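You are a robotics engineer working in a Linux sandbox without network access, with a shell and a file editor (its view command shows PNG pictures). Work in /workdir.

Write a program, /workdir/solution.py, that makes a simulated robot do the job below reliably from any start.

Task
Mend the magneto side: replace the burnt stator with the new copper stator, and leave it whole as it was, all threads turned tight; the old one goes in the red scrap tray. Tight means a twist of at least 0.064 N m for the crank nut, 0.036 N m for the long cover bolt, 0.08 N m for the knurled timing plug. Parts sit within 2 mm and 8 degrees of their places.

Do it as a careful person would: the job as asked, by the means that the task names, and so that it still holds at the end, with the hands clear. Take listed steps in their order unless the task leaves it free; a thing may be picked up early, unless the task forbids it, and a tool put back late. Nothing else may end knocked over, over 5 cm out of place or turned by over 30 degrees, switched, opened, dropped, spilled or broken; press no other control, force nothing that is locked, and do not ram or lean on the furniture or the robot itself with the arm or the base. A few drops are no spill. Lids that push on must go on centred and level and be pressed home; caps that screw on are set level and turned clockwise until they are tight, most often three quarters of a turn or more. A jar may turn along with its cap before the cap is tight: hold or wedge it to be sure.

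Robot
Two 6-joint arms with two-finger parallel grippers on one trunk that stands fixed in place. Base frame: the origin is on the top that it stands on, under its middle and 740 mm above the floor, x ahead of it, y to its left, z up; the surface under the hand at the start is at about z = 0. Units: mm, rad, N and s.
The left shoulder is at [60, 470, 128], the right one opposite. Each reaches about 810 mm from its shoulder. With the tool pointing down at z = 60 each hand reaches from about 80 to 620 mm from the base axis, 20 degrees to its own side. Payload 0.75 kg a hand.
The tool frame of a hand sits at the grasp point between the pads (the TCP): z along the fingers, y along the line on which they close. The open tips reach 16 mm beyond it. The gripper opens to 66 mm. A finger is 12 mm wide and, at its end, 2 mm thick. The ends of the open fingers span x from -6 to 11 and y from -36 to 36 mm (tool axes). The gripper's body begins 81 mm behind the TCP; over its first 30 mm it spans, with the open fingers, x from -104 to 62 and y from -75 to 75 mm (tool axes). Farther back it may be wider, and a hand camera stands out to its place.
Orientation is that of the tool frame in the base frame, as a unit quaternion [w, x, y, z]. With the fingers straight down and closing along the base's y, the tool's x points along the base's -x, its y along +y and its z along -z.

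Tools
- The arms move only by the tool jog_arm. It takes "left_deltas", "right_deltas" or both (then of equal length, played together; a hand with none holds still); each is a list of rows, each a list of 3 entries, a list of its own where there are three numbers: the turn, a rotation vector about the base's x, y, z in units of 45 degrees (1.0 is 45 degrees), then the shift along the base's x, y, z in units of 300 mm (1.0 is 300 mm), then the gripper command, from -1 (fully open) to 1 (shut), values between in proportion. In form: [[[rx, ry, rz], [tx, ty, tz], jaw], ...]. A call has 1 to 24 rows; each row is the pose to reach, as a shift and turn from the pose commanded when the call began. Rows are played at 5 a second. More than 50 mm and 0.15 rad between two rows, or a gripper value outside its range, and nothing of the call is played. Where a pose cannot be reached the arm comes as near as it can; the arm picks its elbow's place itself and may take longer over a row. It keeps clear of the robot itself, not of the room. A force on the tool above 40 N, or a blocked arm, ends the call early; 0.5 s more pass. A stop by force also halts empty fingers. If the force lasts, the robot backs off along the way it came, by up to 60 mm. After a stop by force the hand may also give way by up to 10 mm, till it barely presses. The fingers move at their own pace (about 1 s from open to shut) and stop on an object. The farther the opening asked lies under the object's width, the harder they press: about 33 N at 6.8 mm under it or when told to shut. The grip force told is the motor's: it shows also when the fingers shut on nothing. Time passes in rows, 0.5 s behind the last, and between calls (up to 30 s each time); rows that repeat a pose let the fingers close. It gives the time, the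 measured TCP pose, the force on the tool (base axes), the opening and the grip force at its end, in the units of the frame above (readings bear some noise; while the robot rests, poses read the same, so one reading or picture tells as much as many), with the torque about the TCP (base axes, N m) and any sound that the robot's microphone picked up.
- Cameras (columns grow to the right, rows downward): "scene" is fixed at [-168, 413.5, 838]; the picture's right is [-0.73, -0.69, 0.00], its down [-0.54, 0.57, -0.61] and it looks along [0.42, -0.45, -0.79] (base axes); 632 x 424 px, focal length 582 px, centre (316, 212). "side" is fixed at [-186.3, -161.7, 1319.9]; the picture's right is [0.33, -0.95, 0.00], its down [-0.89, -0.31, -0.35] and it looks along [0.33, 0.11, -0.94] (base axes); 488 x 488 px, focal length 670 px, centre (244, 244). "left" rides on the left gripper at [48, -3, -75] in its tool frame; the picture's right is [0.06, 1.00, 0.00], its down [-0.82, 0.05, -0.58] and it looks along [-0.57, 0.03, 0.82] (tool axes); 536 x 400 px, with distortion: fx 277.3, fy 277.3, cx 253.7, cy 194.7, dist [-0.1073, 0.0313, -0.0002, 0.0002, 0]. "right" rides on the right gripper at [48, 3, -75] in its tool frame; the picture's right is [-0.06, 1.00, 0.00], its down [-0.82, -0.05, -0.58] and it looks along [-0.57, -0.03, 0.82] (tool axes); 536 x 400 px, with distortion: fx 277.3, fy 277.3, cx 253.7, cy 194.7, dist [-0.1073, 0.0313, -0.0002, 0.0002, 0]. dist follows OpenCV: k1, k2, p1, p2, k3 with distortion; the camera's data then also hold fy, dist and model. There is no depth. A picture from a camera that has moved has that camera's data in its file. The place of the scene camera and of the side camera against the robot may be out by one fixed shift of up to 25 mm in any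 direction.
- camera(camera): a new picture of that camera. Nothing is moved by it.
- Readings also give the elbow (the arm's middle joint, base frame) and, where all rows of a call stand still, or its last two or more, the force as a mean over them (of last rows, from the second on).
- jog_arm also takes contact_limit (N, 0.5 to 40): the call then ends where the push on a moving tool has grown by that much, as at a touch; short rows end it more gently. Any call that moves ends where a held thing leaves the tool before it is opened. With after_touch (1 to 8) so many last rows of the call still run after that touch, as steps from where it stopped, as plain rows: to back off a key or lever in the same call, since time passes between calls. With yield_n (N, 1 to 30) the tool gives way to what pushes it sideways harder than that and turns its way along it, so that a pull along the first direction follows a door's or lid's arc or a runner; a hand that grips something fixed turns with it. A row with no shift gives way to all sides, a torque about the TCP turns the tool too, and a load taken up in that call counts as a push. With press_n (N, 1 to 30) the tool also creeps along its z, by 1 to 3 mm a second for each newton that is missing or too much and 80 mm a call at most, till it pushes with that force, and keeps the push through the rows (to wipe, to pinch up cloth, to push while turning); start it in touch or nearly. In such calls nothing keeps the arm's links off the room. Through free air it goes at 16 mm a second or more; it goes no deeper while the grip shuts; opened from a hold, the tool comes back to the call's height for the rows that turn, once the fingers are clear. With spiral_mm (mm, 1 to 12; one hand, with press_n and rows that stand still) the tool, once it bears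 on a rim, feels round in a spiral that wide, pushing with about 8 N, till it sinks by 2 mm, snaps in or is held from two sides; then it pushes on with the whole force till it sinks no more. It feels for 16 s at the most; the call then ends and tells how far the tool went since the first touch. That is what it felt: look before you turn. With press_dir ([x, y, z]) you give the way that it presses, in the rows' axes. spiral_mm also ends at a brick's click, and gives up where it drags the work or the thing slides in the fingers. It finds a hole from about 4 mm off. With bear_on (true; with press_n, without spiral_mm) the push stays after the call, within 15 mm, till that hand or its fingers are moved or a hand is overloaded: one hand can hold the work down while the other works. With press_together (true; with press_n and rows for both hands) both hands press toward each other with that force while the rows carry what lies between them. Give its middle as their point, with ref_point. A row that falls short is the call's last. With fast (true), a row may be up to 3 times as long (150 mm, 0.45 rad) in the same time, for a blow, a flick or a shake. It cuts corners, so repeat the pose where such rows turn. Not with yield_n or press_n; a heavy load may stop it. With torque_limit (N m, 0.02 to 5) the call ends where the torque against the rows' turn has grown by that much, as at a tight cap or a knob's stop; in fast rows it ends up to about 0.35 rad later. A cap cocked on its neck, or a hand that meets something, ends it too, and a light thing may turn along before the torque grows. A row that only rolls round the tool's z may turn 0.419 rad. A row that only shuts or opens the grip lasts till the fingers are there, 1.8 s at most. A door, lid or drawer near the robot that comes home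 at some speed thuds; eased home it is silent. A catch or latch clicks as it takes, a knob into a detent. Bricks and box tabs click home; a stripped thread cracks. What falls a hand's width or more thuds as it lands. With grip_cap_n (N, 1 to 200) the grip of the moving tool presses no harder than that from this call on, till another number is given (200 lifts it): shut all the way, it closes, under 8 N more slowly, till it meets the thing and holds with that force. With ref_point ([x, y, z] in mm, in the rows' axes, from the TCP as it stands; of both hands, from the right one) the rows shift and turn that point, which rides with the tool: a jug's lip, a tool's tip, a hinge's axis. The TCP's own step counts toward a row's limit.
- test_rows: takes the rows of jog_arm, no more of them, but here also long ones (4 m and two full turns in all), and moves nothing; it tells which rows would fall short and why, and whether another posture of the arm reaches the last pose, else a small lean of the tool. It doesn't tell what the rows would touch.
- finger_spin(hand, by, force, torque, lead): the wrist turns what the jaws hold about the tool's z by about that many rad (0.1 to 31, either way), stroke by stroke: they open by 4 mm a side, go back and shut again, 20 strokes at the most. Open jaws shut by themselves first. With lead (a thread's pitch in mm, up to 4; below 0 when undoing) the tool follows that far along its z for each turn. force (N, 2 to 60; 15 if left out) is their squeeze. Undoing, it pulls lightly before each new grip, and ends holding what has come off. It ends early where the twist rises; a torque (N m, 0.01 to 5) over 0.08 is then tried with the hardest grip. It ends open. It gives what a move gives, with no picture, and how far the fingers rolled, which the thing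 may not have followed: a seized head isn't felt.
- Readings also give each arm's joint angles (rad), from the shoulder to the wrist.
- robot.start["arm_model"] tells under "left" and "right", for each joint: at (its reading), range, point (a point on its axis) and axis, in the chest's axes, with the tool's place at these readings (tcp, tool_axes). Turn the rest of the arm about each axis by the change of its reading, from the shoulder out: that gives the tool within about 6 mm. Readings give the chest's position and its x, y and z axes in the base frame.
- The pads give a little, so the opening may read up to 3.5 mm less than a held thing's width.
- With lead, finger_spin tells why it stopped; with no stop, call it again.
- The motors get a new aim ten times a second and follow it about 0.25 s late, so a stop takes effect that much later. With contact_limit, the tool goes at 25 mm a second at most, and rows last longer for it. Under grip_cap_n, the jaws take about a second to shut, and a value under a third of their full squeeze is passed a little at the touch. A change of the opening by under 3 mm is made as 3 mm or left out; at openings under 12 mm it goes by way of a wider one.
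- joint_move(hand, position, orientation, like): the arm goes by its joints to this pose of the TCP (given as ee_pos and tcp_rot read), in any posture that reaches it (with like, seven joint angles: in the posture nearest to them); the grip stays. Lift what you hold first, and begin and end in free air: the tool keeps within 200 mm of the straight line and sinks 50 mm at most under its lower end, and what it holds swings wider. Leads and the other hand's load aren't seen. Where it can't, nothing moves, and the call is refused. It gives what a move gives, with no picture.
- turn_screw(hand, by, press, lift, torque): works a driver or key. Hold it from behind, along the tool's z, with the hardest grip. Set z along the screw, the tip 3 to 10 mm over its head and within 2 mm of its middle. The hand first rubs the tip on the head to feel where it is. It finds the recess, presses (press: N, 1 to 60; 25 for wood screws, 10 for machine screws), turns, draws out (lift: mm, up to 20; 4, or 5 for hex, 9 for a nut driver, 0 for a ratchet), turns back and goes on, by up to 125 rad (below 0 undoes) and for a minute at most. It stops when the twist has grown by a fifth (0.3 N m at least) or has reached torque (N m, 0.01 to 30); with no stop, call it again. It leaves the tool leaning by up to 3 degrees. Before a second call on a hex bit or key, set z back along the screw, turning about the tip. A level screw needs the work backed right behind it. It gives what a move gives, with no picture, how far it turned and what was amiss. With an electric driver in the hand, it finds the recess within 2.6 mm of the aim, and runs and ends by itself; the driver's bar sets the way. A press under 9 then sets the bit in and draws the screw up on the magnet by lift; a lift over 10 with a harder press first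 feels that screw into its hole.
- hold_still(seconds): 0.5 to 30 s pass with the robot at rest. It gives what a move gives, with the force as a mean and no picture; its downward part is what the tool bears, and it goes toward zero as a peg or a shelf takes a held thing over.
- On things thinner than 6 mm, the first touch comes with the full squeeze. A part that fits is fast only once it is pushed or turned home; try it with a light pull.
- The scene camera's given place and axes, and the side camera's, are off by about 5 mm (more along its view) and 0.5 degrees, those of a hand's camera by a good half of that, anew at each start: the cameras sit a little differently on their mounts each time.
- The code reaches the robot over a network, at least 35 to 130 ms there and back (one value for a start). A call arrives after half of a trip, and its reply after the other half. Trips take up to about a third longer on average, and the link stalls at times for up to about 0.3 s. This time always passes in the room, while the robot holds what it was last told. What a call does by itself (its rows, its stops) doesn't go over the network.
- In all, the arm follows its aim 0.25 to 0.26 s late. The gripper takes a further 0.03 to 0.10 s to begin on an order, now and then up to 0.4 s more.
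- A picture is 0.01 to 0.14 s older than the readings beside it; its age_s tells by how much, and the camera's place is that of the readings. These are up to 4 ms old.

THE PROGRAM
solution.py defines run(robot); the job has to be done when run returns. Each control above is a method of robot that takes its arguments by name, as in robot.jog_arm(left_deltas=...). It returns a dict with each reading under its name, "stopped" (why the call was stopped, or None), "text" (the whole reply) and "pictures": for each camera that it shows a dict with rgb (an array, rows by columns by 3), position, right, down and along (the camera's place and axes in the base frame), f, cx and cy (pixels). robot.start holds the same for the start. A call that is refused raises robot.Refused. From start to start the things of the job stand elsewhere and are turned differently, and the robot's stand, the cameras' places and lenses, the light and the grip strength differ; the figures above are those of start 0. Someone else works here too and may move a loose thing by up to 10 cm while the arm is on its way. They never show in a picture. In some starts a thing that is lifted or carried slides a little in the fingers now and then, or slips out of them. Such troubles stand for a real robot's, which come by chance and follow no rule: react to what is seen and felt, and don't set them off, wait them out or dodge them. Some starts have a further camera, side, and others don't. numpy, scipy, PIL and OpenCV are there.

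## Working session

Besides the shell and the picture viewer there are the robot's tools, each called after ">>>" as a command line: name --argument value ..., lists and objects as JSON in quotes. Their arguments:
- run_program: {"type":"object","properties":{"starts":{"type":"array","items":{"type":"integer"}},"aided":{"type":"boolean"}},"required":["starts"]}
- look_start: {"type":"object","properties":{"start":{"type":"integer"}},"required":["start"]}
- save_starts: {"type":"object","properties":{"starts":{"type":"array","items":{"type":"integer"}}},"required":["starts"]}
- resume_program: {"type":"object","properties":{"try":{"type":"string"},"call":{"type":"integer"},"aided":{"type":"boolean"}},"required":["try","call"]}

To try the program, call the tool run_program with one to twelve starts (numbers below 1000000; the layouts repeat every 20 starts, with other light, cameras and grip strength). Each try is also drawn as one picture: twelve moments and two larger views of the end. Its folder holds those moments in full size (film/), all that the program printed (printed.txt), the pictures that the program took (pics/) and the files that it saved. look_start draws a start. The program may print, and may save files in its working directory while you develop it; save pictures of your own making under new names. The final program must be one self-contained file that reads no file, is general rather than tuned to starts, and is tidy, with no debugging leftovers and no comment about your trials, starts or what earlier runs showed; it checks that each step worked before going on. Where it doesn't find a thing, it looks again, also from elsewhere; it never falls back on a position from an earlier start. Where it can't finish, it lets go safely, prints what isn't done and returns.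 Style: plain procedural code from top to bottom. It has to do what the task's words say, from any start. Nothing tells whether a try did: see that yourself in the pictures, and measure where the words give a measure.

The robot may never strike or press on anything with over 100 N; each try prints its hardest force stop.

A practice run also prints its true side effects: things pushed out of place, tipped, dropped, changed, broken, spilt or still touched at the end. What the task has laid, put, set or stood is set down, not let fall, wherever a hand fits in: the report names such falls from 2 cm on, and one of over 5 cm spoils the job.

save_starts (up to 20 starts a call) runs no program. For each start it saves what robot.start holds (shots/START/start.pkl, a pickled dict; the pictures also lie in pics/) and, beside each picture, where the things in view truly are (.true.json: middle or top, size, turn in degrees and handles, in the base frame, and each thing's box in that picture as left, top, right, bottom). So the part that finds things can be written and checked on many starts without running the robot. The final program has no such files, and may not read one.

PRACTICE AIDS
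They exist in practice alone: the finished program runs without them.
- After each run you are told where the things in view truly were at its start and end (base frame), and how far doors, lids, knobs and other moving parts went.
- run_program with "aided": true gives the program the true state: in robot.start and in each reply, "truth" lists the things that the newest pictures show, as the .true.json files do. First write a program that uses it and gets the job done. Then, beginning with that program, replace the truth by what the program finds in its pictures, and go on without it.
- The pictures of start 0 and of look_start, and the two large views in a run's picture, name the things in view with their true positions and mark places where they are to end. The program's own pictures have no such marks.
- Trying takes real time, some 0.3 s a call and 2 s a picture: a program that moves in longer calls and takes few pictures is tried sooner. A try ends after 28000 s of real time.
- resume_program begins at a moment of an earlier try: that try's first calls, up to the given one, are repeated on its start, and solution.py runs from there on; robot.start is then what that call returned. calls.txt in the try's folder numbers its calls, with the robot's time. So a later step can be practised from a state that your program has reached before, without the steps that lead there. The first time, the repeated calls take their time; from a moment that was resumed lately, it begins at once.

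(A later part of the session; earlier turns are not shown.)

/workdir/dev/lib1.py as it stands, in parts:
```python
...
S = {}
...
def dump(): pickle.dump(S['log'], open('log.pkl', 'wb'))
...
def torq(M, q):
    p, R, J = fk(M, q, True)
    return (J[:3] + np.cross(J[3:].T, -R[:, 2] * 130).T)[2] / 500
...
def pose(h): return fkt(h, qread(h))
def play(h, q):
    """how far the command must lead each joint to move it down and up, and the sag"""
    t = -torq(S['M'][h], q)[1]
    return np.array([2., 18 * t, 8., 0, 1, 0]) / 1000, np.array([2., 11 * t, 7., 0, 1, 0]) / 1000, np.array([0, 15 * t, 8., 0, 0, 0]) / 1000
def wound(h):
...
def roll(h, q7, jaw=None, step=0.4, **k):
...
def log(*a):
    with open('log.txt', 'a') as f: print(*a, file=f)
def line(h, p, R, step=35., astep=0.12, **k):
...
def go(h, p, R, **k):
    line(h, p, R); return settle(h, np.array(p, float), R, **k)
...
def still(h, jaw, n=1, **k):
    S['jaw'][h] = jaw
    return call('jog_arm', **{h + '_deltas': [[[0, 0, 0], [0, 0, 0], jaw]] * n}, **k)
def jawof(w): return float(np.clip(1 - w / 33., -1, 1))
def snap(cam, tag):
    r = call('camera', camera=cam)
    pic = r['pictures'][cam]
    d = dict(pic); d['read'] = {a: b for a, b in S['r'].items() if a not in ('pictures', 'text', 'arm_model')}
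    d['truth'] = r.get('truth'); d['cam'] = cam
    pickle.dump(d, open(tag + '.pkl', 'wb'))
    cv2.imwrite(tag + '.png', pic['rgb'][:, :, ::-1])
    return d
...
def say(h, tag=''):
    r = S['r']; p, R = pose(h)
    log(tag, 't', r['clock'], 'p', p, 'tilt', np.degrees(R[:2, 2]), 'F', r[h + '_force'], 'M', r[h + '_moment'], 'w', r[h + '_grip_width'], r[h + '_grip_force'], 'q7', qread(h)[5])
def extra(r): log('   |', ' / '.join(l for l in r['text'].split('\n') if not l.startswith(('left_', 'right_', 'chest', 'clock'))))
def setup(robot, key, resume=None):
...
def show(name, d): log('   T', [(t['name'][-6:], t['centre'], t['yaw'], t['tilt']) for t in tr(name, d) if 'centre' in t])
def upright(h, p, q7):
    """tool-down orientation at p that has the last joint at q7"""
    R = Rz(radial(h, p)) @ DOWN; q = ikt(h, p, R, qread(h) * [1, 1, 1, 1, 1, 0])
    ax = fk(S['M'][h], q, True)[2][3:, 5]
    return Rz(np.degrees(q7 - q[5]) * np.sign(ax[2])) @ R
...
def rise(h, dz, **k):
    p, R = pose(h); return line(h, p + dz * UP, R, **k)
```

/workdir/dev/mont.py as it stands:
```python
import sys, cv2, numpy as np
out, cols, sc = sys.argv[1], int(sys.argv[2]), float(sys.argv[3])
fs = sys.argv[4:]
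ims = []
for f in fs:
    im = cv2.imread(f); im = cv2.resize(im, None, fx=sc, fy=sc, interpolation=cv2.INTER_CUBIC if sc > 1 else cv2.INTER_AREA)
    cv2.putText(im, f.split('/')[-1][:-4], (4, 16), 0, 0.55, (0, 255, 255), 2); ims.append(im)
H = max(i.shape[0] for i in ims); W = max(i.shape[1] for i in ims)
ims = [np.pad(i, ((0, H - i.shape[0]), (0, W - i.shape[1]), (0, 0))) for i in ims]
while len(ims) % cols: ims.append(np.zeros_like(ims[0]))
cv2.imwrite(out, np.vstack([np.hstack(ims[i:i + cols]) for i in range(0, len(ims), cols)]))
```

```bash
cd /workdir && ls runs/002_start8 runs/013_start16 | head -60 && cat runs/013_start16/log.txt | tail -30 && python -c "
import json
for t in json.load(open('shots/16/pics/000_scene.true.json')) if __import__('os').path.exists('shots/16/pics/000_scene.true.json') else []: print(t)
"; ls shots/16 shots/16/pics
```

```text
runs/002_start8:
calls.txt
film
film.png
leaf0.pkl
leaf0.png
leaf1.pkl
leaf1.png
leaf2.pkl
leaf2.png
leaf3.pkl
leaf3.png
leaf4.pkl
leaf4.png
leaf5.pkl
leaf5.png
leaf6.pkl
leaf6.png
leaf7.pkl
leaf7.png
log.pkl
pics
printed.txt
scene.pkl
scene.png
side.pkl
side.png
solution.py

runs/013_start16:
c0.pkl
c0.png
c1.pkl
c1.png
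calls.txt
d0.pkl
d0.png
d1.pkl
d1.png
d2.pkl
d2.png
d3.pkl
d3.png
film
film.png
log.pkl
log.txt
pics
printed.txt
solution.py
rolled t 264.2 p [176.67  17.39 142.48] tilt [-0.02 -0.07] F [0.3, -0.9, 0.7] M [0.19, 0.16, 0.03] w 9.0 22.8 q7 2.697
rolled t 277.8 p [177.27  18.24 141.88] tilt [0.16 0.15] F [-1.2, 0.9, 2.0] M [-0.05, 0.04, 0.01] w 9.0 22.9 q7 2.695
rolled t 296.2 p [315.39  22.26 135.07] tilt [0.02 0.12] F [-0.4, 0.4, 1.0] M [0.27, 0.21, -0.03] w 9.0 22.9 q7 2.693
rolled t 306.7 p [315.47  22.12 135.5 ] tilt [ 0.11 -0.03] F [2.1, -3.3, 0.7] M [0.29, 0.19, -0.01] w 9.0 23.2 q7 2.693
rolled t 318.8 p [316.    23.28 137.3 ] tilt [-0.01  0.17] F [6.0, -11.7, 8.6] M [0.11, 0.12, -0.01] w 9.0 22.3 q7 2.697
rolled t 329.9 p [315.65  22.62 137.6 ] tilt [0.15 0.13] F [-3.8, 8.8, 0.2] M [0.07, 0.15, -0.01] w 9.0 22.8 q7 2.693
rolled t 342.5 p [315.53  22.82 140.26] tilt [ 0.23 -0.02] F [8.9, -15.3, 5.8] M [0.25, 0.2, -0.01] w 9.0 22.3 q7 2.691
rolled t 352.9 p [315.61  21.87 139.4 ] tilt [ 0.13 -0.08] F [-4.1, 7.8, -0.5] M [-0.05, 0.11, 0.01] w 9.0 22.8 q7 2.688
rolled t 364.4 p [315.58  23.22 140.3 ] tilt [-0.13  0.16] F [3.0, -4.1, 3.7] M [-0.19, -0.03, 0.0] w 9.0 23.2 q7 2.695
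rolled t 375.3 p [315.62  21.85 141.5 ] tilt [ 0.13 -0.08] F [3.1, -3.4, 2.4] M [0.31, 0.14, 0.0] w 9.0 23.0 q7 2.69
rolled t 389.0 p [315.23  22.55 141.5 ] tilt [0.02 0.12] F [-1.9, 4.1, -0.4] M [-0.22, -0.24, 0.02] w 9.0 23.1 q7 2.693
   T [('rocket', [270.0, -72.0, 69.0], -90.0, 0), (' cover', [244.0, 69.0, 94.0], -90.0, 0), ('switch', [200.0, -65.0, 64.0], -90.0, 0), ('stator', [61.0, -233.0, 8.0], 158.0, 0), ('collar', [270.0, -72.0, 81.0], -90.0, 0), ('r bolt', [315.0, 23.0, 94.0], 92.0, 0), ('r bolt', [242.0, 140.0, 94.0], -27.0, 0), ('r bolt', [177.0, 17.0, 94.0], 76.0, 0), ('g plug', [245.0, 60.0, 130.0], -90.0, 0), ('eaflet', [513.0, -98.0, 133.0], -88.0, 0), ('p tray', [210.0, 274.0, 11.0], -95.0, 0)]
 t 404.9 p [245.59  60.03 144.1 ] tilt [ 0.06 -0.01] F [-3.6, 7.0, -1.3] M [-0.21, -0.06, -0.01] w 43.9 0.1 q7 0.002
 t 406.3 p [245.69  59.81 144.39] tilt [ 0.08 -0.06] F [-2.1, 5.4, 0.7] M [-0.2, -0.04, -0.03] w 28.3 32.7 q7 0.002
lift t 407.6 p [245.49  60.27 147.66] tilt [-0.03  0.2 ] F [1.4, -3.4, -5.2] M [-0.06, 0.0, 0.02] w 28.3 33.0 q7 0.002
   | left joints allow a turn about the tool's z of: [2.967, -2.967]
   T [(' cover', [244.0, 69.0, 97.0], -90.0, 0), ('r bolt', [315.0, 23.0, 94.0], 92.0, 0), ('r bolt', [242.0, 140.0, 94.0], -27.0, 0), ('r bolt', [177.0, 18.0, 94.0], 75.0, 0)]
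   T [('g plug', [245.0, 60.0, 133.0], -90.0, 0)]
lift t 409.0 p [245.57  61.07 149.74] tilt [-0.05  0.51] F [0.3, 0.1, -9.3] M [-0.38, -0.2, -0.01] w 28.3 32.5 q7 0.002
   | left joints allow a turn about the tool's z of: [2.967, -2.967]
   T [(' cover', [244.0, 70.0, 100.0], -90.0, 0), ('r bolt', [315.0, 23.0, 94.0], 91.0, 0), ('r bolt', [242.0, 141.0, 94.0], -27.0, 0), ('r bolt', [177.0, 18.0, 94.0], 73.0, 0)]
   T [('g plug', [245.0, 61.0, 135.0], -90.0, 0)]
lift t 410.4 p [244.88  61.64 152.73] tilt [-0.29  0.78] F [4.0, -7.7, -7.2] M [0.08, -0.1, -0.04] w 28.3 33.5 q7 -0.003
   | left joints allow a turn about the tool's z of: [2.967, -2.967]
   T [(' cover', [244.0, 71.0, 103.0], -90.0, 1), ('r bolt', [315.0, 24.0, 96.0], 91.0, 0), ('r bolt', [242.0, 141.0, 97.0], -27.0, 1), ('r bolt', [177.0, 19.0, 96.0], 67.0, 1)]
   T [('g plug', [245.0, 62.0, 139.0], -90.0, 1)]
lift t 411.8 p [244.6   61.28 157.5 ] tilt [-0.37  0.68] F [-1.9, 3.2, -12.3] M [-0.27, -0.25, 0.0] w 28.3 33.2 q7 -0.003
   | left joints allow a turn about the tool's z of: [2.967, -2.967]
   T [(' cover', [243.0, 71.0, 107.0], -90.0, 1), ('r bolt', [314.0, 25.0, 100.0], 92.0, 1), ('r bolt', [242.0, 141.0, 101.0], -27.0, 1), ('r bolt', [176.0, 19.0, 101.0], 67.0, 1)]
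   T [('g plug', [244.0, 62.0, 143.0], -90.0, 1)]
time_s
things
shots/16:
pics
start.pkl

shots/16/pics:
000_left.json
000_left.png
000_left.true.json
000_right.json
000_right.png
000_right.true.json
000_scene.json
000_scene.png
000_scene.true.json
000_side.json
000_side.png
000_side.true.json
```

View /workdir/start0/pics/000_scene.png

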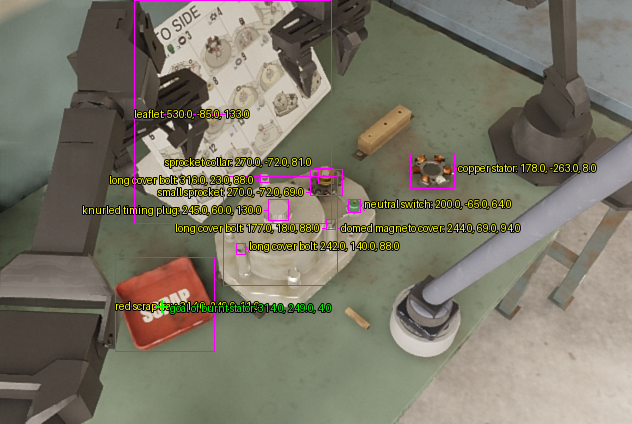

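```bash
cd /workdir && python dev/mont.py /tmp/m.png 2 1.4 runs/002_start8/leaf{0,2,4,6}.png && ls pics | head
```

```text
(no output)
```

View /tmp/m.png

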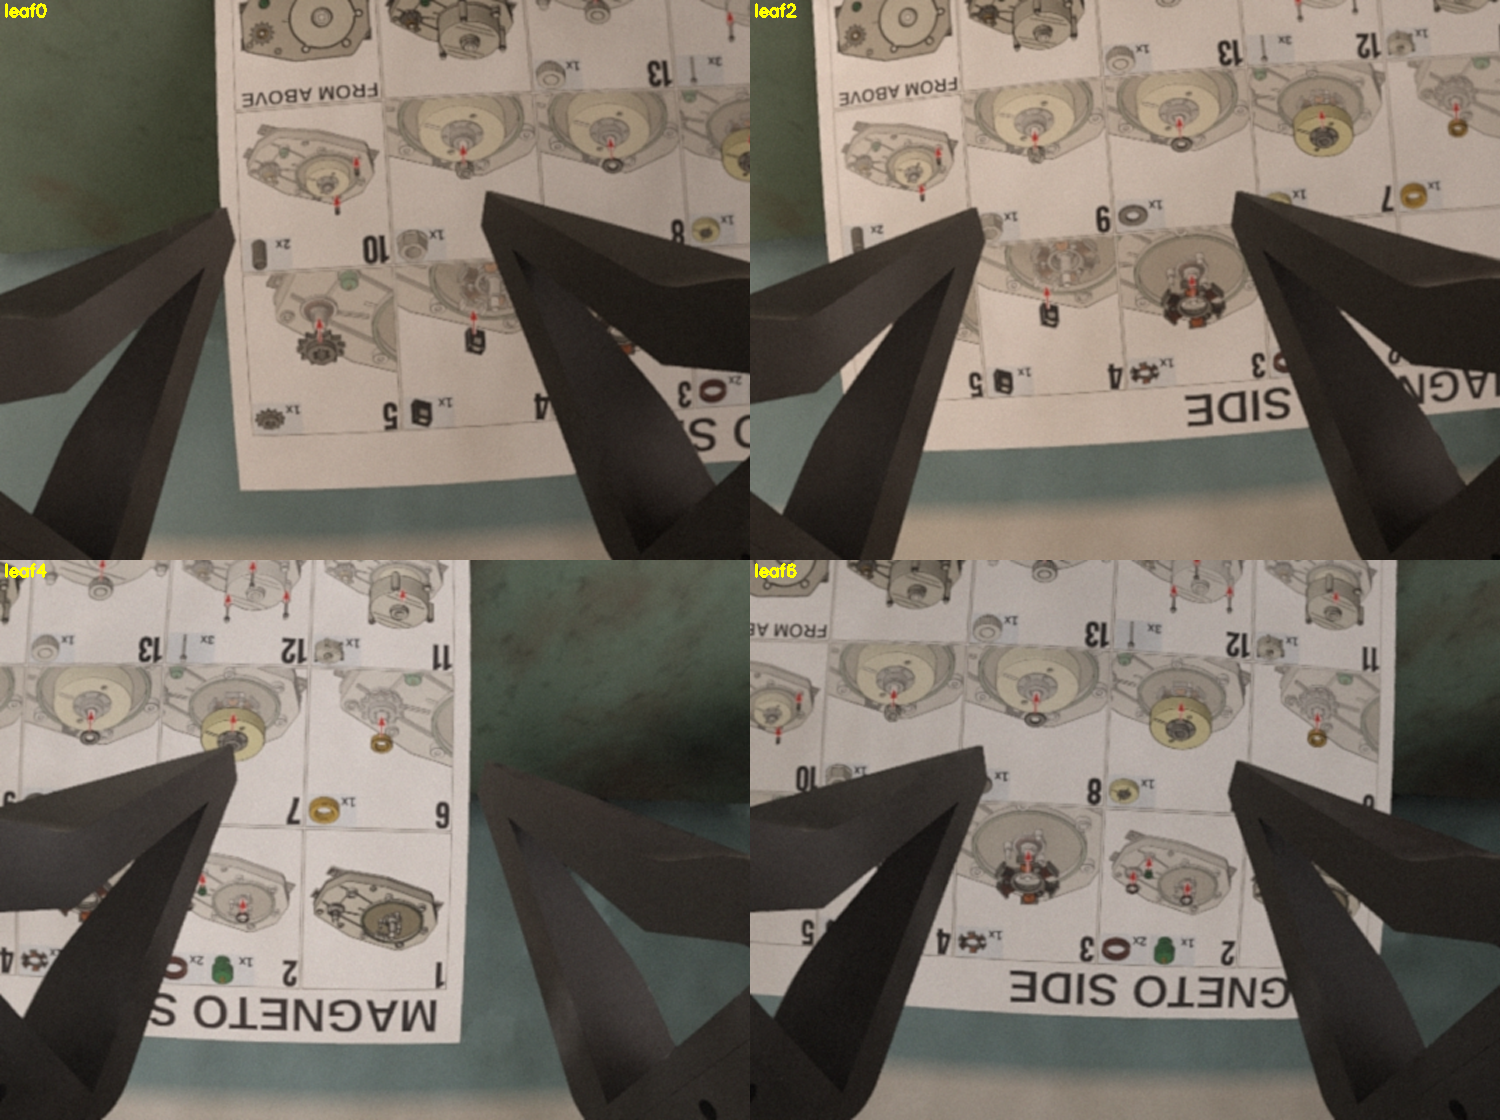

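```bash
cd /workdir && python - <<'E'
s=open('dev/lib1.py').read()
s=s.replace("""    t = -torq(S['M'][h], q)[1]
    return np.array([2., 18 * t, 8., 0, 1, 0]) / 1000, np.array([2., 11 * t, 7., 0, 1, 0]) / 1000, np.array([0, 15 * t, 8., 0, 0, 0]) / 1000""",
"""    tq = torq(S['M'][h], q); t = -tq[1]
    ld = -tq * 0.5 * S['load'][h] / 150 * np.array([0, 1, 1, 1, 1, 0])
    return np.array([2., 18 * t, 8., 0, 1, 0]) / 1000, np.array([2., 11 * t, 7., 0, 1, 0]) / 1000, np.array([0, 15 * t, 8., 0, 0, 0]) / 1000 + ld""")
open('dev/lib1.py','w').write(s)
E
cat > /tmp/p.py <<'E'
def run(robot):
    setup(robot, 16, ('013_start16', 226)); E = np.array([245, 60, 0.]); h = 'left'
    S['load'][h] = 4
    p, R = pose(h); R = upright(h, E + 140 * UP, 0)
    for z in (170, 190, 210, 235):
        r = line(h, E + z * UP, R, step=10); say(h, 'lift'); extra(r); d = snap(h, 'd%d' % z); show('cover', d)
    P = np.array([410, 310, 0.])
    line(h, P + 235 * UP, R); say(h); d = snap('scene', 's0'); show('', d)
    go(h, P + 115 * UP, R, verbose=True); say(h); d = snap(h, 'e'); show('cover', d)
    for z in (105, 100, 95, 90, 85, 80, 75):
        r = line(h, P + z * UP, R); say(h, 'down %d' % z); extra(r); d = snap(h, 'e%d' % z); show('cover', d)
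        if pose(h)[0][2] > z + 5: break
    S['load'][h] = 0
    line(h, *pose(h)); say(h)
    still(h, jawof(50)); say(h); rise(h, 100); d = snap(h, 'f'); show('cover', d)
    k = 0
    for q7 in (0, 1.57, -1.57):
        for z in (230, 160):
            R = upright(h, E + z * UP, q7)
            if z == 230: rise(h, 230 - pose(h)[0][2]); roll(h, q7, jaw=-1)
            go(h, E + z * UP, R, tol=1.5); d = snap(h, 'i%d' % k); k += 1
    log(d['truth'])
    rise(h, 100)
    d = snap('scene', 's1'); log(d['truth'])
    dump()
E
cat dev/lib1.py /tmp/p.py > solution.py
```

```text
(no output)
```

>>> resume_program --try "013_start16" --call 226 --aided true

```text
start 16: the program crashed; ended at 412 s after 0 calls; force stops 0; side effects: mag plug is still touched; picture: runs/014_start16/film.png
truly, at the start (base frame, mm): small sprocket middle [270.0, -72.0, 69.0], turned -90.0 degrees; domed magneto cover middle [244.0, 69.0, 94.0], turned -90.0 degrees; neutral switch middle [200.0, -65.0, 64.0], turned -90.0 degrees; copper stator middle [61.0, -233.0, 8.0], turned 158.0 degrees; sprocket collar middle [270.0, -72.0, 81.0], turned -90.0 degrees; long cover bolt middle [316.0, 22.0, 88.0], turned -90.0 degrees; long cover bolt middle [242.0, 140.0, 88.0], turned -90.0 degrees; long cover bolt middle [177.0, 18.0, 88.0], turned -90.0 degrees; knurled timing plug middle [245.0, 60.0, 130.0], turned -90.0 degrees; mag scrap top [210.0, 274.0, 4.0], turned -95.0 degrees; red scrap tray middle [210.0, 274.0, 11.0], turned -95.0 degrees; leaflet middle [513.0, -98.0, 133.0], turned -88.0 degrees
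truly, at the end (base frame, mm): small sprocket middle [270.0, -72.0, 69.0], turned -90.0 degrees; domed magneto cover middle [243.0, 71.0, 107.0], turned -90.0 degrees; oil seal middle [270.0, -72.0, 55.0], turned -90.0 degrees; neutral switch middle [200.0, -65.0, 64.0], turned -90.0 degrees; copper stator middle [61.0, -233.0, 8.0], turned 158.0 degrees; sprocket collar middle [270.0, -72.0, 81.0], turned -90.0 degrees; long cover bolt middle [314.0, 25.0, 100.0], turned 92.0 degrees; long cover bolt middle [242.0, 141.0, 101.0], turned -27.0 degrees; long cover bolt middle [176.0, 19.0, 101.0], turned 67.0 degrees; knurled timing plug middle [244.0, 62.0, 143.0], turned -90.0 degrees; mag scrap top [210.0, 274.0, 4.0], turned -95.0 degrees; red scrap tray middle [210.0, 274.0, 11.0], turned -95.0 degrees; leaflet middle [513.0, -98.0, 133.0], turned -88.0 degrees
Traceback (most recent call last):
  File "solution.py", line 179, in run
    setup(robot, 16, ('013_start16', 226)); E = np.array([245, 60, 0.]); h = 'left'
    ~~~~~^^^^^^^^^^^^^^^^^^^^^^^^^^^^^^^^^
  File "solution.py", line 152, in setup
    S['cal'] = {h: c[key, h] for h in SH}; S['qc'] = {h: qread(h) - play(h, qread(h))[2] for h in SH}; S['load'] = {h: 0 for h in SH}
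                                                                    ~~~~^^^^^^^^^^^^^
  File "solution.py", line 64, in play
    ld = -tq * 0.5 * S['load'][h] / 150 * np.array([0, 1, 1, 1, 1, 0])
                     ~^^^^^^^^
KeyError: 'load'
```

```bash
cd /workdir && sed -i "s/^S = {}$/S = {'load': {'left': 0, 'right': 0}}/" dev/lib1.py && cat dev/lib1.py /tmp/p.py > solution.py
```

```text
(no output)
```

>>> resume_program --try "013_start16" --call 226 --aided true

```text
start 16: the program ran to its end; ended at 471 s after 57 calls; force stops 0; side effects: none; picture: runs/015_start16/film.png
truly, at the start (base frame, mm): small sprocket middle [270.0, -72.0, 69.0], turned -90.0 degrees; domed magneto cover middle [244.0, 69.0, 94.0], turned -90.0 degrees; neutral switch middle [200.0, -65.0, 64.0], turned -90.0 degrees; copper stator middle [61.0, -233.0, 8.0], turned 158.0 degrees; sprocket collar middle [270.0, -72.0, 81.0], turned -90.0 degrees; long cover bolt middle [316.0, 22.0, 88.0], turned -90.0 degrees; long cover bolt middle [242.0, 140.0, 88.0], turned -90.0 degrees; long cover bolt middle [177.0, 18.0, 88.0], turned -90.0 degrees; knurled timing plug middle [245.0, 60.0, 130.0], turned -90.0 degrees; mag scrap top [210.0, 274.0, 4.0], turned -95.0 degrees; red scrap tray middle [210.0, 274.0, 11.0], turned -95.0 degrees; leaflet middle [513.0, -98.0, 133.0], turned -88.0 degrees
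truly, at the end (base frame, mm): small flywheel middle [245.0, 60.0, 75.0], turned -90.0 degrees; thick washer middle [245.0, 60.0, 96.0], turned -90.0 degrees; small sprocket middle [270.0, -72.0, 69.0], turned -90.0 degrees; hollow dowel middle [175.0, 100.0, 60.0], turned -86.0 degrees; domed magneto cover middle [410.0, 317.0, 34.0], turned -90.0 degrees; oil seal middle [270.0, -72.0, 55.0], turned -90.0 degrees; neutral switch middle [200.0, -65.0, 64.0], turned -90.0 degrees; copper stator middle [61.0, -233.0, 8.0], turned 158.0 degrees; pick-up coil middle [303.0, 60.0, 64.0], turned -90.0 degrees; sprocket collar middle [270.0, -72.0, 81.0], turned -90.0 degrees; crank nut middle [245.0, 60.0, 103.0], turned -90.0 degrees; long cover bolt middle [343.0, 266.0, 37.0], turned 67.0 degrees; knurled timing plug middle [411.0, 309.0, 70.0], turned -90.0 degrees; mag scrap top [210.0, 274.0, 4.0], turned -95.0 degrees; red scrap tray middle [210.0, 274.0, 11.0], turned -95.0 degrees; leaflet middle [513.0, -98.0, 133.0], turned -88.0 degrees
```

```bash
cd /workdir && cat runs/015_start16/log.txt | cut -c1-2600 && python dev/mont.py /tmp/m.png 3 1.1 runs/015_start16/i{0,2,4,1,3,5}.png
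```

```text
lift t 413.4 p [245.69  59.83 169.31] tilt [0.04 0.05] F [4.3, -8.6, -8.1] M [0.03, 0.06, -0.01] w 28.3 33.3 q7 -0.003
   | left joints allow a turn about the tool's z of: [2.967, -2.967]
   T [(' cover', [245.0, 68.0, 119.0], -90.0, 0), ('r bolt', [316.0, 22.0, 113.0], 92.0, 0), ('r bolt', [243.0, 138.0, 112.0], -27.0, 0), ('r bolt', [178.0, 16.0, 112.0], 67.0, 0)]
lift t 415.2 p [245.64  60.91 188.65] tilt [0.14 0.09] F [1.8, -5.9, -8.8] M [-0.08, -0.02, -0.01] w 28.3 33.1 q7 -0.003
   | left joints allow a turn about the tool's z of: [2.967, -2.967]
   T [(' cover', [245.0, 69.0, 138.0], -90.0, 0), ('r bolt', [315.0, 23.0, 132.0], 92.0, 0), ('r bolt', [243.0, 140.0, 132.0], -27.0, 0), ('r bolt', [178.0, 18.0, 132.0], 67.0, 0)]
lift t 417.0 p [245.9   60.32 212.34] tilt [ 0.28 -0.22] F [-5.6, 13.9, -13.4] M [-0.35, -0.15, 0.0] w 28.3 33.4 q7 -0.003
   | left joints allow a turn about the tool's z of: [2.967, -2.967]
   T [(' cover', [245.0, 69.0, 161.0], -90.0, 0), ('r bolt', [316.0, 23.0, 156.0], 92.0, 0), ('r bolt', [243.0, 139.0, 155.0], -27.0, 0), ('r bolt', [178.0, 17.0, 155.0], 67.0, 0)]
lift t 418.8 p [245.73  60.7  237.68] tilt [ 0.37 -0.43] F [-2.8, 6.6, -8.1] M [-0.22, -0.1, -0.01] w 28.3 32.7 q7 -0.003
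   | left joints allow a turn about the tool's z of: [2.967, -2.967]
   T [(' cover', [245.0, 68.0, 187.0], -90.0, 1), ('r bolt', [316.0, 22.0, 182.0], 92.0, 1), ('r bolt', [243.0, 139.0, 180.0], -27.0, 1), ('r bolt', [178.0, 17.0, 181.0], 67.0, 1)]
 t 421.8 p [410.17 312.33 237.41] tilt [ 0.42 -0.17] F [-11.9, 6.2, -13.6] M [-0.24, -0.28, 0.03] w 28.3 33.0 q7 -0.716
   T [('ywheel', [245.0, 60.0, 75.0], -90.0, 0), ('rocket', [270.0, -72.0, 69.0], -90.0, 0), (' cover', [409.0, 320.0, 187.0], -90.0, 1), ('l seal', [270.0, -72.0, 55.0], -90.0, 0), ('switch', [200.0, -65.0, 64.0], -90.0, 0), ('stator', [61.0, -233.0, 8.0], 158.0, 0), ('p coil', [303.0, 60.0, 64.0], -90.0, 0), ('collar', [270.0, -72.0, 81.0], -90.0, 0), ('nk nut', [245.0, 60.0, 103.0], -90.0, 0), ('r bolt', [342.0, 267.0, 181.0], 67.0, 1), ('g plug', [410.0, 311.0, 223.0], -90.0, 1), ('p tray', [210.0, 274.0, 11.0], -95.0, 0), ('eaflet', [513.0, -98.0, 133.0], -88.0, 0)]
    0 [-0.77 -0.35 -3.51] 0.38 [  1.   3.   9.   0. -10.   1.] [ 2. 10.  8.  2. -5. -2.]
    1 [-0.77 -0.35 -3.51] 0.38 [  1.   3.   9.   0. -10.   1.] [ 2.  4.  6.  0. -6.  0.]
    2 [-0.87 -0.3  -2.66] 0.52 [ 1.  2.  7.  0. -7.  1.] [ 2.  5.  4.  0. -1. -2.]
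    3 [ 0.37 -0.24 -0.68] 0.43 [-0.  3. -1.  1. -0. -1.] [ 1.  6.  0.  1.  1. -2.]
 t 428.2 p [409.63 310.24 115.68] tilt [0.39 0.02] F [-3.4, 1.1, -7.5] M [-0.25, -0.3, 0.0] w 28.3 33.2 q7 -0.71
   T [(' cover', [408.0, 318.0, 65.0], -90.0, 0), ('r bolt', [341.0, 266.0, 59.0], 67.0, 0)]
down 105 t 429.6 p [410.51 311.73 107.53] tilt [0.26 0.02] F [-1.3, 2.4, -2.5] M [0.03, 0.25, 0.02] w 28.3 33.6 q7 -0.716
   | left joints allow a turn about the tool's z of: [2.269, -3.665]
   T [(' cover', [409.0, 319.0, 57.0], -90.0, 0), ('r bolt', [342.0, 267.0, 51.0], 67.0, 0)]
down 100 t 431.0 p [410.8  310.32 102.34] tilt [ 0.41 -0.05] F [2.6, -1.3, -2.0] M [0.01, 0.26, 0.03] w 28.3 33.1 q7 -0.717
   | left joints allow a turn about the tool's z of: [2.269, -3.665]
   T [(' cover', [409.0, 318.0, 52.0], -90.0, 1), ('r bolt', [343.0, 266.0, 46.0], 67.0, 1)]
down 95 t 432.4 p [411.05 309.8   98.27] tilt [ 0.32 -0.13] F [1.2, -0.6, -2.6] M [0.06, 0.33, 0.05] w 28.3 33.2 q7 -0.717
   | left joints allow a turn about the tool's z of: [2.269, -3.665]
   T [(' cover', [409.0, 318.0, 47.0], -90.0, 0), ('r bolt', [342.0, 266.0, 41.0], 67.0, 0)]
down 90 t 433.9 p [410.47 310.09  92.27] tilt [ 0.17 -0.17] F [-0.6, -1.7, -3.1] M [0.16, 0.08, -0.05] w 28.3 33.1 q7 -0.719
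   | left joints allow a turn about the tool's z of: [2.269, -3.665]
   T [(' cover', [409.0, 318.0, 42.0], -90.0, 1), ('r bolt', [343.0, 267.0, 37.0], 67.0, 1)]
down 85 t 435.3 p [410.87 309.43  87.29] tilt [ 0.31 -0.01] F [-0.6, -0.6, -2.7] M [0.09, 0.3, 0.04] w 28.3 33.1 q7 -0.712
   | left joints allow a turn about the tool's z of: [2.269, -3.665]
   T [(' cover', [409.0, 317.0, 37.0], -90.0, 0), ('r bolt', [343.0, 266.0, 37.0], 67.0, 0)]
down 80 t 436.7 p [412.37 309.18  84.06] tilt [ 0.42 -0.18] F [0.6, -0.6, 1.0] M [-0.17, 0.29, 0.04] w 28.3 33.0 q7 -0.717
   | left joints allow a turn about the tool's z of: [2.269, -3.665]
   T [(' cover', [410.0, 317.0, 34.0], -90.0, 0), ('r bolt', [343.0, 266.0, 37.0], 67.0, 0)]
down 75 t 438.1 p [412.3  308.75  84.1 ] tilt [ 0.93 -0.3 ] F [-4.4, 2.5, 9.4] M [-0.28, 0.1, -0.04] w 28.3 33.0 q7 -0.717
   | left joints allow a turn about the tool's z of: [2.269, -3.665]
   T [(' cover', [410.0, 317.0, 34.0], -90.0, 0), ('r bolt', [343.0, 266.0, 37.0], 67.0, 0)]
 t 439.5 p [412.3  308.75  84.1 ] tilt [ 0.93 -0.3 ] F [-5.4, 3.5, 1.8] M [-0.02, -0.26, -0.1] w 28.3 32.8 q7 -0.717
 t 441.4 p [412.11 309.3   84.09] tilt [ 0.79 -0.35] F [-2.4, -0.1, -0.9] M [0.06, -0.11, -0.02] w 50.3 0.0 q7 -0.721
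   T [(' cover', [410.0, 317.0, 34.0], -90.0, 0), ('r bolt', [481.0, 271.0, 37.0], 92.0, 0), ('r bolt', [343.0, 266.0, 37.0], 67.0, 0)]
[{'name': 'small flywheel', 'centre': [245.0, 60.0, 75.0], 'size': [100.0, 99.0, 38.0], 'yaw': -90.0, 'tilt': 0, 'foot_top_z': [56.0, 94.0]}, {'name': 'thick washer', 'centre': [245.0, 60.0, 96.0], 'size': [25.0, 25.0, 3.0], 'yaw': -90.0, 'tilt': 0, 'foot_top_z': [94.0, 97.0]}, {'name': 'small sprocket', 'centre': [270.0, -72.0, 69.0], 'size': [54.0, 54.0, 14.0], 'yaw': -90.0, 'tilt': 0, 'foot_top_z': [62.0, 77.0]}, {'name': 'hollow dowel', 'centre': [175.0, 100.0, 60.0], 'size': [10.0, 10.0, 20.0], 'yaw': -86.0, 'tilt': 0, 'foot_top_z': [50.0, 70.0]}, {'name': 'domed magneto cover', 'centre': [410.0, 317.0, 34.0], 'size': [160.0, 158.0, 68.0], 'yaw': -90.0, 'tilt': 0, 'foot_top_z': [0.0, 68.0]}, {'name': 'oil seal', 'centre': [270.0, -72.0, 55.0], 'size': [32.0, 32.0, 9.0], 'yaw': -90.0, 'tilt': 0, 'foot_top_z': [50.0, 59.0]}, {'name': 'neutral switch', 'centre': [200.0, -65.0, 64.0], 'size': [20.0, 20.0, 28.0], 'yaw': -90.0, 'tilt': 0, 'foot_top_z': [50.0, 78.0]}, {'name': 'copper stator', 'centre': [61.0, -233.0, 8.0], 'size': [79.0, 79.0, 15.0], 'yaw': 158.0, 'tilt': 0, 'foot_top_z': [0.0, 15.0]}, {'name': 'pick-up coil', 'centre': [303.0, 60.0, 64.0], 'size': [20.0, 11.0, 28.0], 'yaw': -90.0, 'tilt': 0, 'foot_top_z': [50.0, 78.0]}, {'name': 'sprocket collar', 'centre': [270.0, -72.0, 81.0], 'size': [25.0, 25.0, 9.0], 'yaw': -90.0, 'tilt': 0, 'foot_top_z': [77.0, 86.0]}, {'name': 'crank nut', 'centre': [245.0, 60.0, 103.0], 'size': [21.0, 20.0, 11.0], 'yaw': -90.0, 'tilt': 0, 'foot_top_z': [97.0, 108.0]}, {'name': 'long cover bolt', 'centre': [343.0, 266.0, 37.0], 'size': [14.0, 14.0, 73.0], 'yaw': 67.0, 'tilt': 0, 'foot_top_z': [0.0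, 73.0]}, {'name': 'knurled timing plug', 'centre': [411.0, 309.0, 70.0], 'size': [30.0, 30.0, 18.0], 'yaw': -90.0, 'tilt': 0, 'foot_top_z': [61.0, 79.0]}, {'name': 'mag scrap', 'top': [210.0, 274.0, 4.0], 'size': [111.0, 111.0], 'yaw': -95.0}, {'name': 'red scrap tray', 'centre': [210.0, 274.0, 11.0], 'size': [125.0, 125.0, 22.0], 'yaw': -95.0, 'tilt': 0, 'foot_top_z': [0.0, 22.0]}, {'name': 'leaflet', 'centre': [513.0, -98.0, 133.0], 'size': [420.0, 193.0, 265.0], 'yaw': -88.0, 'tilt': 0, 'foot_top_z': [0.0, 265.0]}]
[{'name': 'small flywheel', 'centre': [245.0, 60.0, 75.0], 'size': [100.0, 99.0, 38.0], 'yaw': -90.0, 'tilt': 0, 'foot_top_z': [56.0, 94.0]}, {'name': 'thick washer', 'centre': [245.0, 60.0, 96.0], 'size': [25.0, 25.0, 3.0], 'yaw': -90.0, 'tilt': 0, 'foot_top_z': [94.0, 97.0]}, {'name': 'small sprocket', 'centre': [270.0, -72.0, 69.0], 'size': [54.0, 54.0, 14.0], 'yaw': -90.0, 'tilt': 0, 'foot_top_z': [62.0, 77.0]}, {'name': 'hollow dowel', 'centre': [175.0, 100.0, 60.0], 'size': [10.0, 10.0, 20.0], 'yaw': -86.0, 'tilt': 0, 'foot_top_z': [50.0, 70.0]}, {'name': 'domed magneto cover', 'centre': [410.0, 317.0, 34.0], 'size': [160.0, 158.0, 68.0], 'yaw': -90.0, 'tilt': 0, 'foot_top_z': [0.0, 68.0]}, {'name': 'oil seal', 'centre': [270.0, -72.0, 55.0], 'size': [32.0, 32.0, 9.0], 'yaw': -90.0, 'tilt': 0, 'foot_top_z': [50.0, 59.0]}, {'name': 'neutral switch', 'centre': [200.0, -65.0, 64.0], 'size': [20.0, 20.0, 28.0], 'yaw': -90.0, 'tilt': 0, 'foot_top_z': [50.0, 78.0]}, {'name': 'copper stator', 'centre': [61.0, -233.0, 8.0], 'size': [79.0, 79.0, 15.0], 'yaw': 158.0, 'tilt': 0, 'foot_top_z': [0.0, 15.0]}, {'name': 'pick-up coil', 'centre': [303.0, 60.0, 64.0], 'size': [20.0, 11.0, 28.0], 'yaw': -90.0, 'tilt': 0, 'foot_top_z': [50.0, 78.0]}, {'name': 'sprocket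 collar', 'centre': [270.0, -72.0, 81.0], 'size': [25.0, 25.0, 9.0], 'yaw': -90.0, 'tilt': 0, 'foot_top_z': [77.0, 86.0]}, {'name': 'crank nut', 'centre': [245.0, 60.0, 103.0], 'size': [21.0, 20.0, 11.0], 'yaw': -90.0, 'tilt': 0, 'foot_top_z': [97.0, 108.0]}, {'name': 'long cover bolt', 'centre': [343.0, 266.0, 37.0], 'size': [14.0, 14.0, 73.0], 'yaw': 67.0, 'tilt': 0, 'foot_top_z': [0.0, 73.0]}, {'name': 'knurled timing plug', 'centre': [411.0, 309.0, 70.0], 'size': [30.0, 30.0, 18.0], 'yaw': -90.0, 'tilt': 0, 'foot_top_z': [61.0, 79.0]}, {'name': 'mag scrap', 'top': [210.0, 274.0, 4.0], 'size': [111.0, 111.0], 'yaw': -95.0}, {'name': 'red scrap tray', 'centre': [210.0, 274.0, 11.0], 'size': [125.0, 125.0, 22.0], 'yaw': -95.0, 'tilt': 0, 'foot_top_z': [0.0, 22.0]}, {'name': 'leaflet', 'centre': [513.0, -98.0, 133.0], 'size': [420.0, 193.0, 265.0], 'yaw': -88.0, 'tilt': 0, 'foot_top_z': [0.0, 265.0]}]
```

View /tmp/m.png

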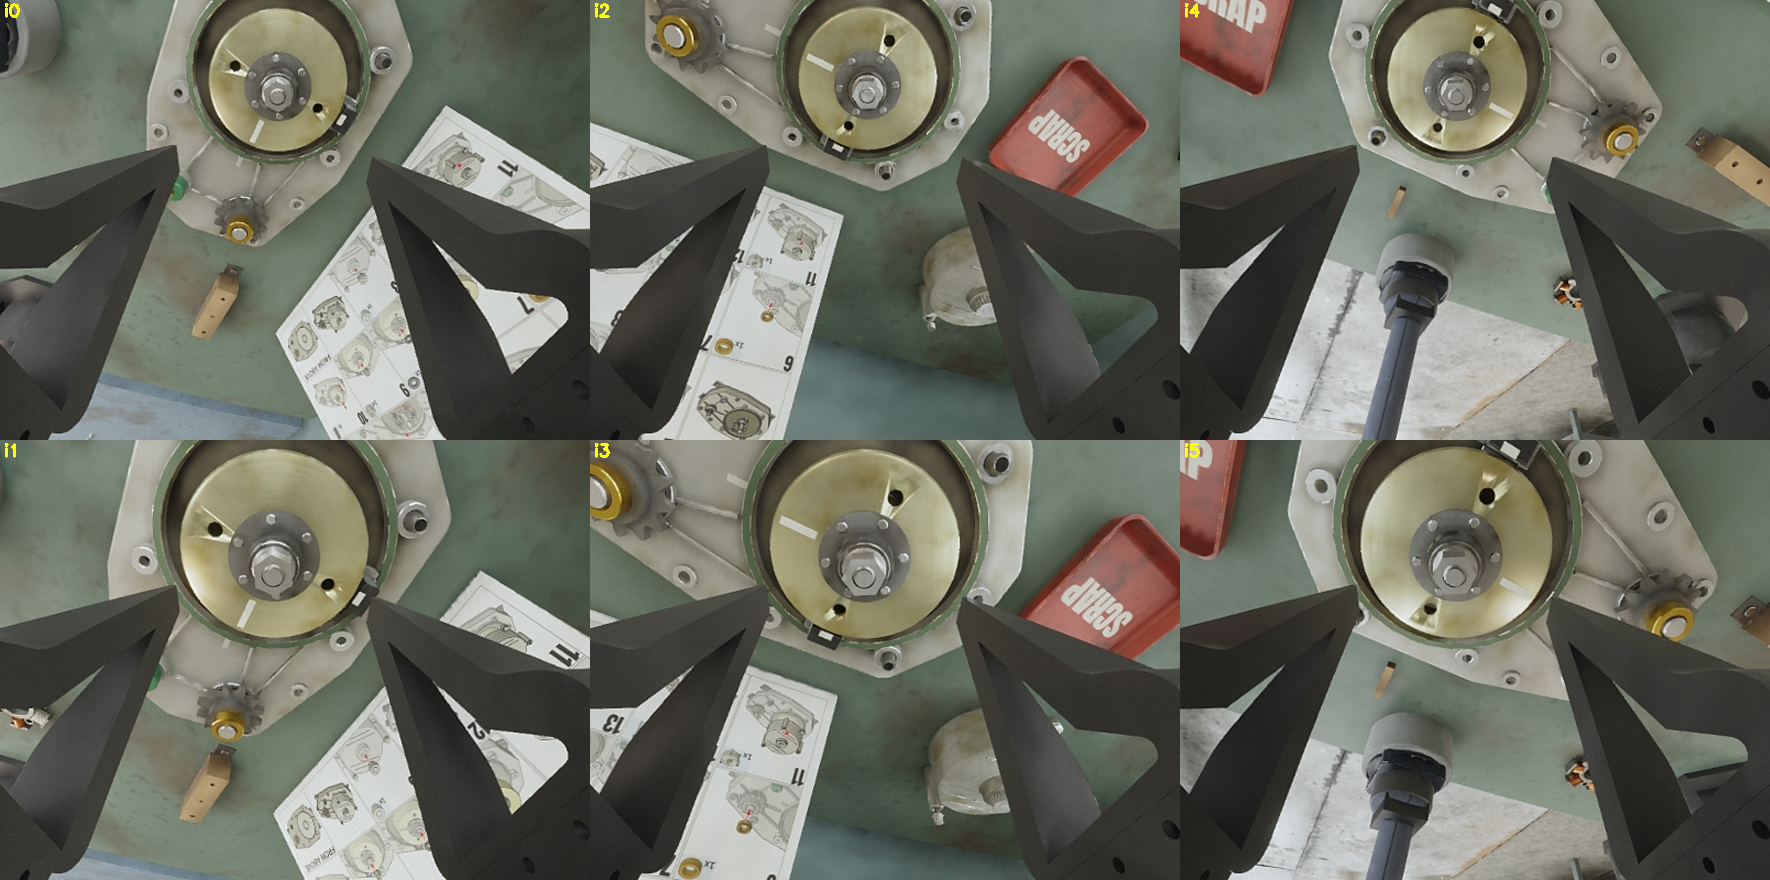

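```bash
cd /workdir && python - <<'E'
import cv2,numpy as np
a=[cv2.resize(cv2.imread('runs/015_start16/i%d.png'%k)[0:230,130:390],None,fx=3.3,fy=3.3,interpolation=cv2.INTER_CUBIC) for k in (1,3)]
s=cv2.imread('runs/015_start16/s0.png'); s=cv2.resize(s,None,fx=2.7,fy=2.7,interpolation=cv2.INTER_CUBIC)
top=np.hstack(a); s=s[:, :top.shape[1]]; s=np.pad(s,((0,0),(0,top.shape[1]-s.shape[1]),(0,0)))
cv2.imwrite('/tmp/m.png',np.vstack([top,s[200:900]]))
E
```

```text
(no output)
```

View /tmp/m.png

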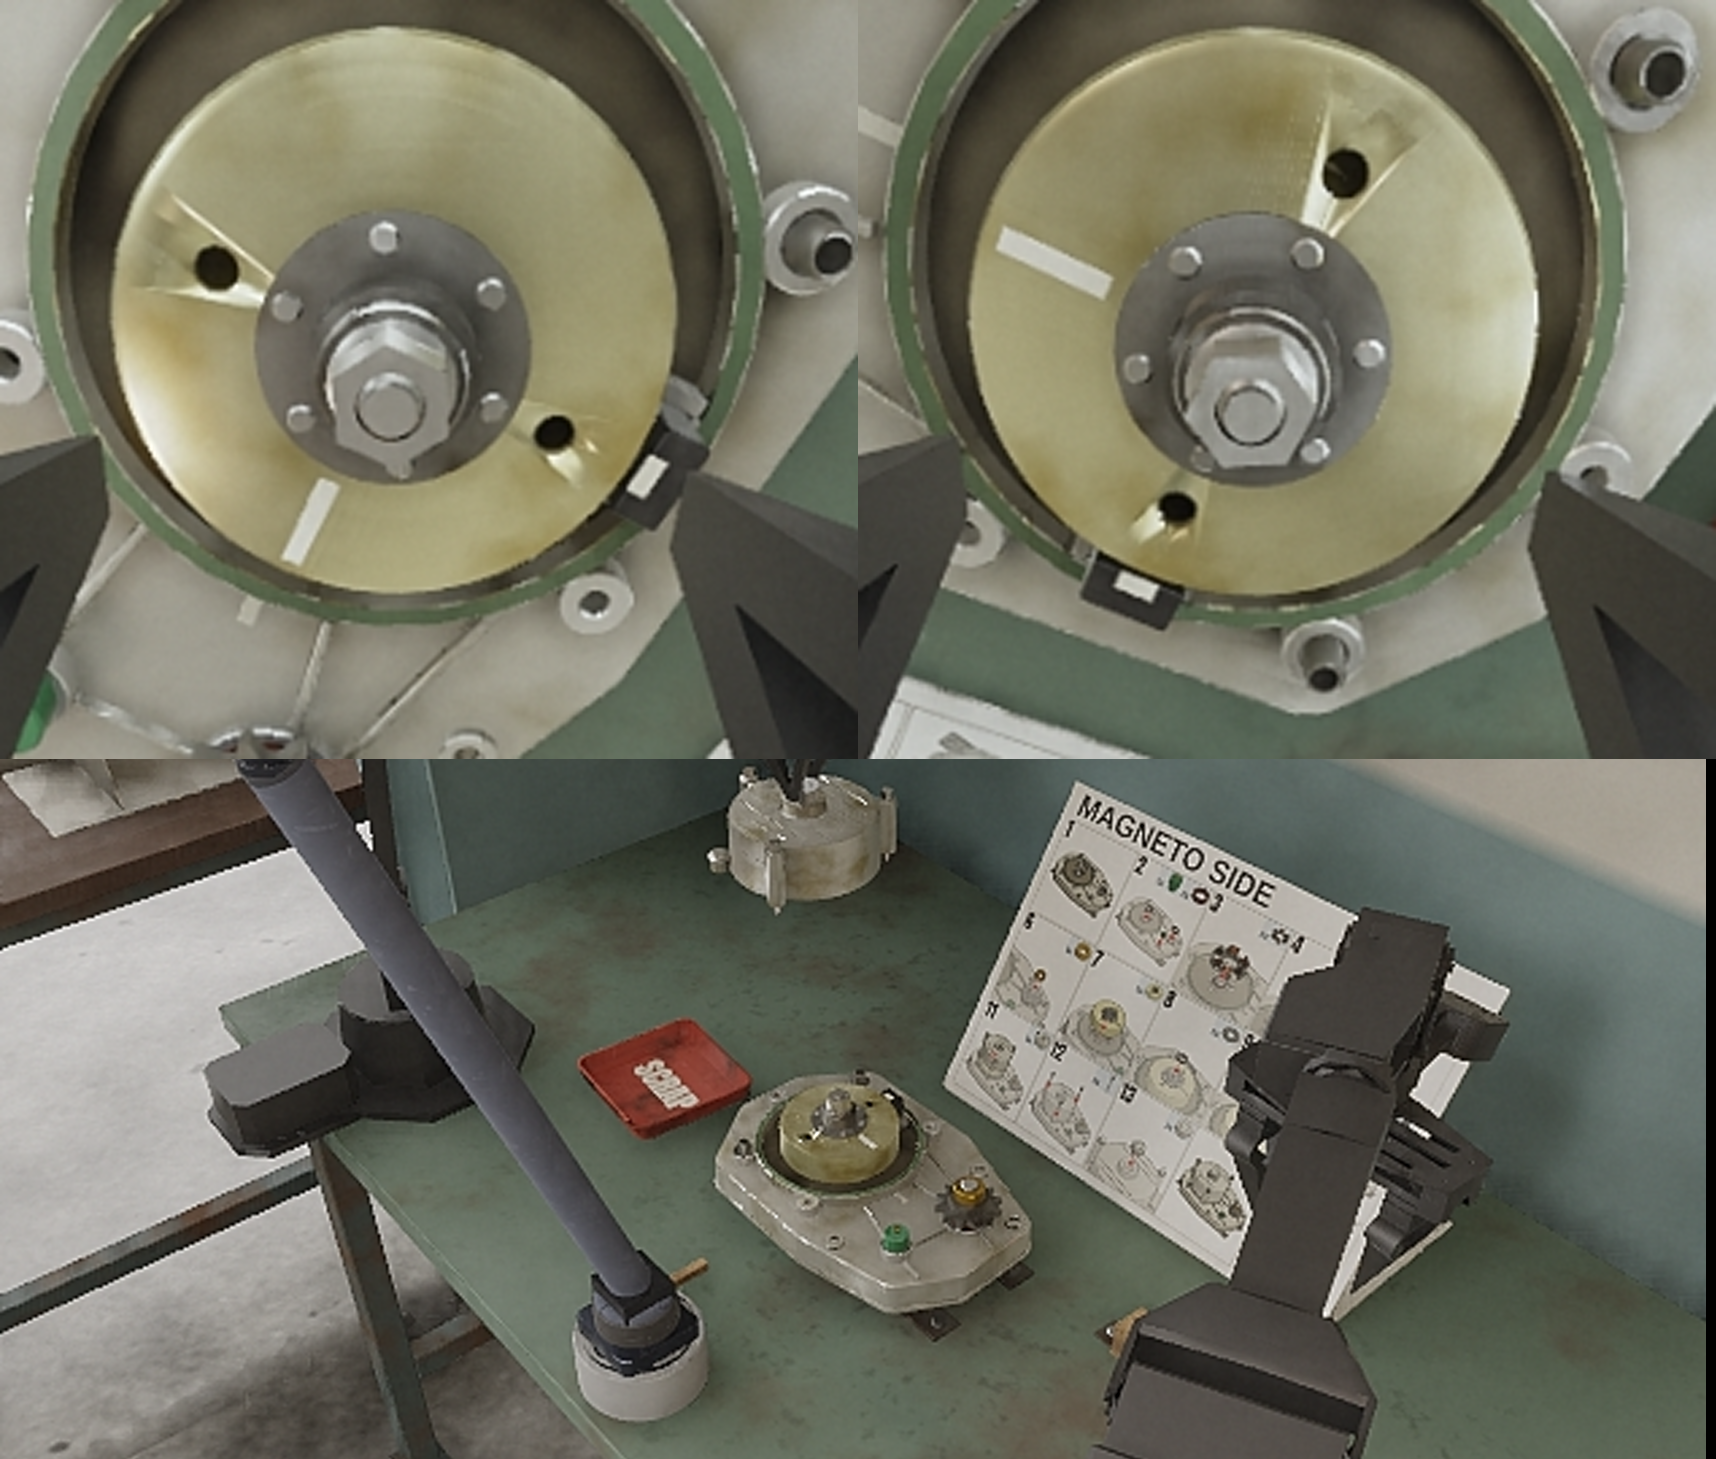

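```bash
cd /workdir && tail -3 runs/015_start16/calls.txt && cat > /tmp/p.py <<'E'
def run(robot):
    setup(robot, 16, ('015_start16', 283)); E = np.array([245, 60, 0.]); h = 'left'
    k = 0
    for q7 in (-2.4, -1.2, 0, 1.2, 2.4):
        R = upright(h, E + 130 * UP, q7); roll(h, q7, jaw=-1)
        for dd, z in ((35, 135), (85, 120)):
            P = E + R[:, 0] * dd
            line(h, P + 160 * UP, R); go(h, P + z * UP, R, tol=1.5); d = snap(h, 'i%d' % k); k += 1
        rise(h, 40)
    R = upright(h, E + 130 * UP, -2.7); roll(h, -2.7, jaw=jawof(32))
    line(h, E + 160 * UP, R); line(h, E + 130 * UP, R)
    for i in range(6):
        go(h, E + (115.5 + i * 1.0) * UP, R, tol=0.7); say(h, 'at'); 
        still(h, 1., 1, grip_cap_n=25); say(h, 'shut'); r = roll(h, 2.7); say(h, 'rolled'); extra(r)
        d = snap(h, 'n%d' % i); show('nut', d); show('flyw', d); show('washer', d)
        still(h, jawof(32)); roll(h, -2.7)
    dump()
E
cat dev/lib1.py /tmp/p.py > solution.py; python -c "
import pickle;print(len(pickle.load(open('/workdir/runs/015_start16/log.pkl','rb'))))"
```

```text
281 469.2 s camera
282 471.0 s jog_arm
283 471.1 s camera
283
```

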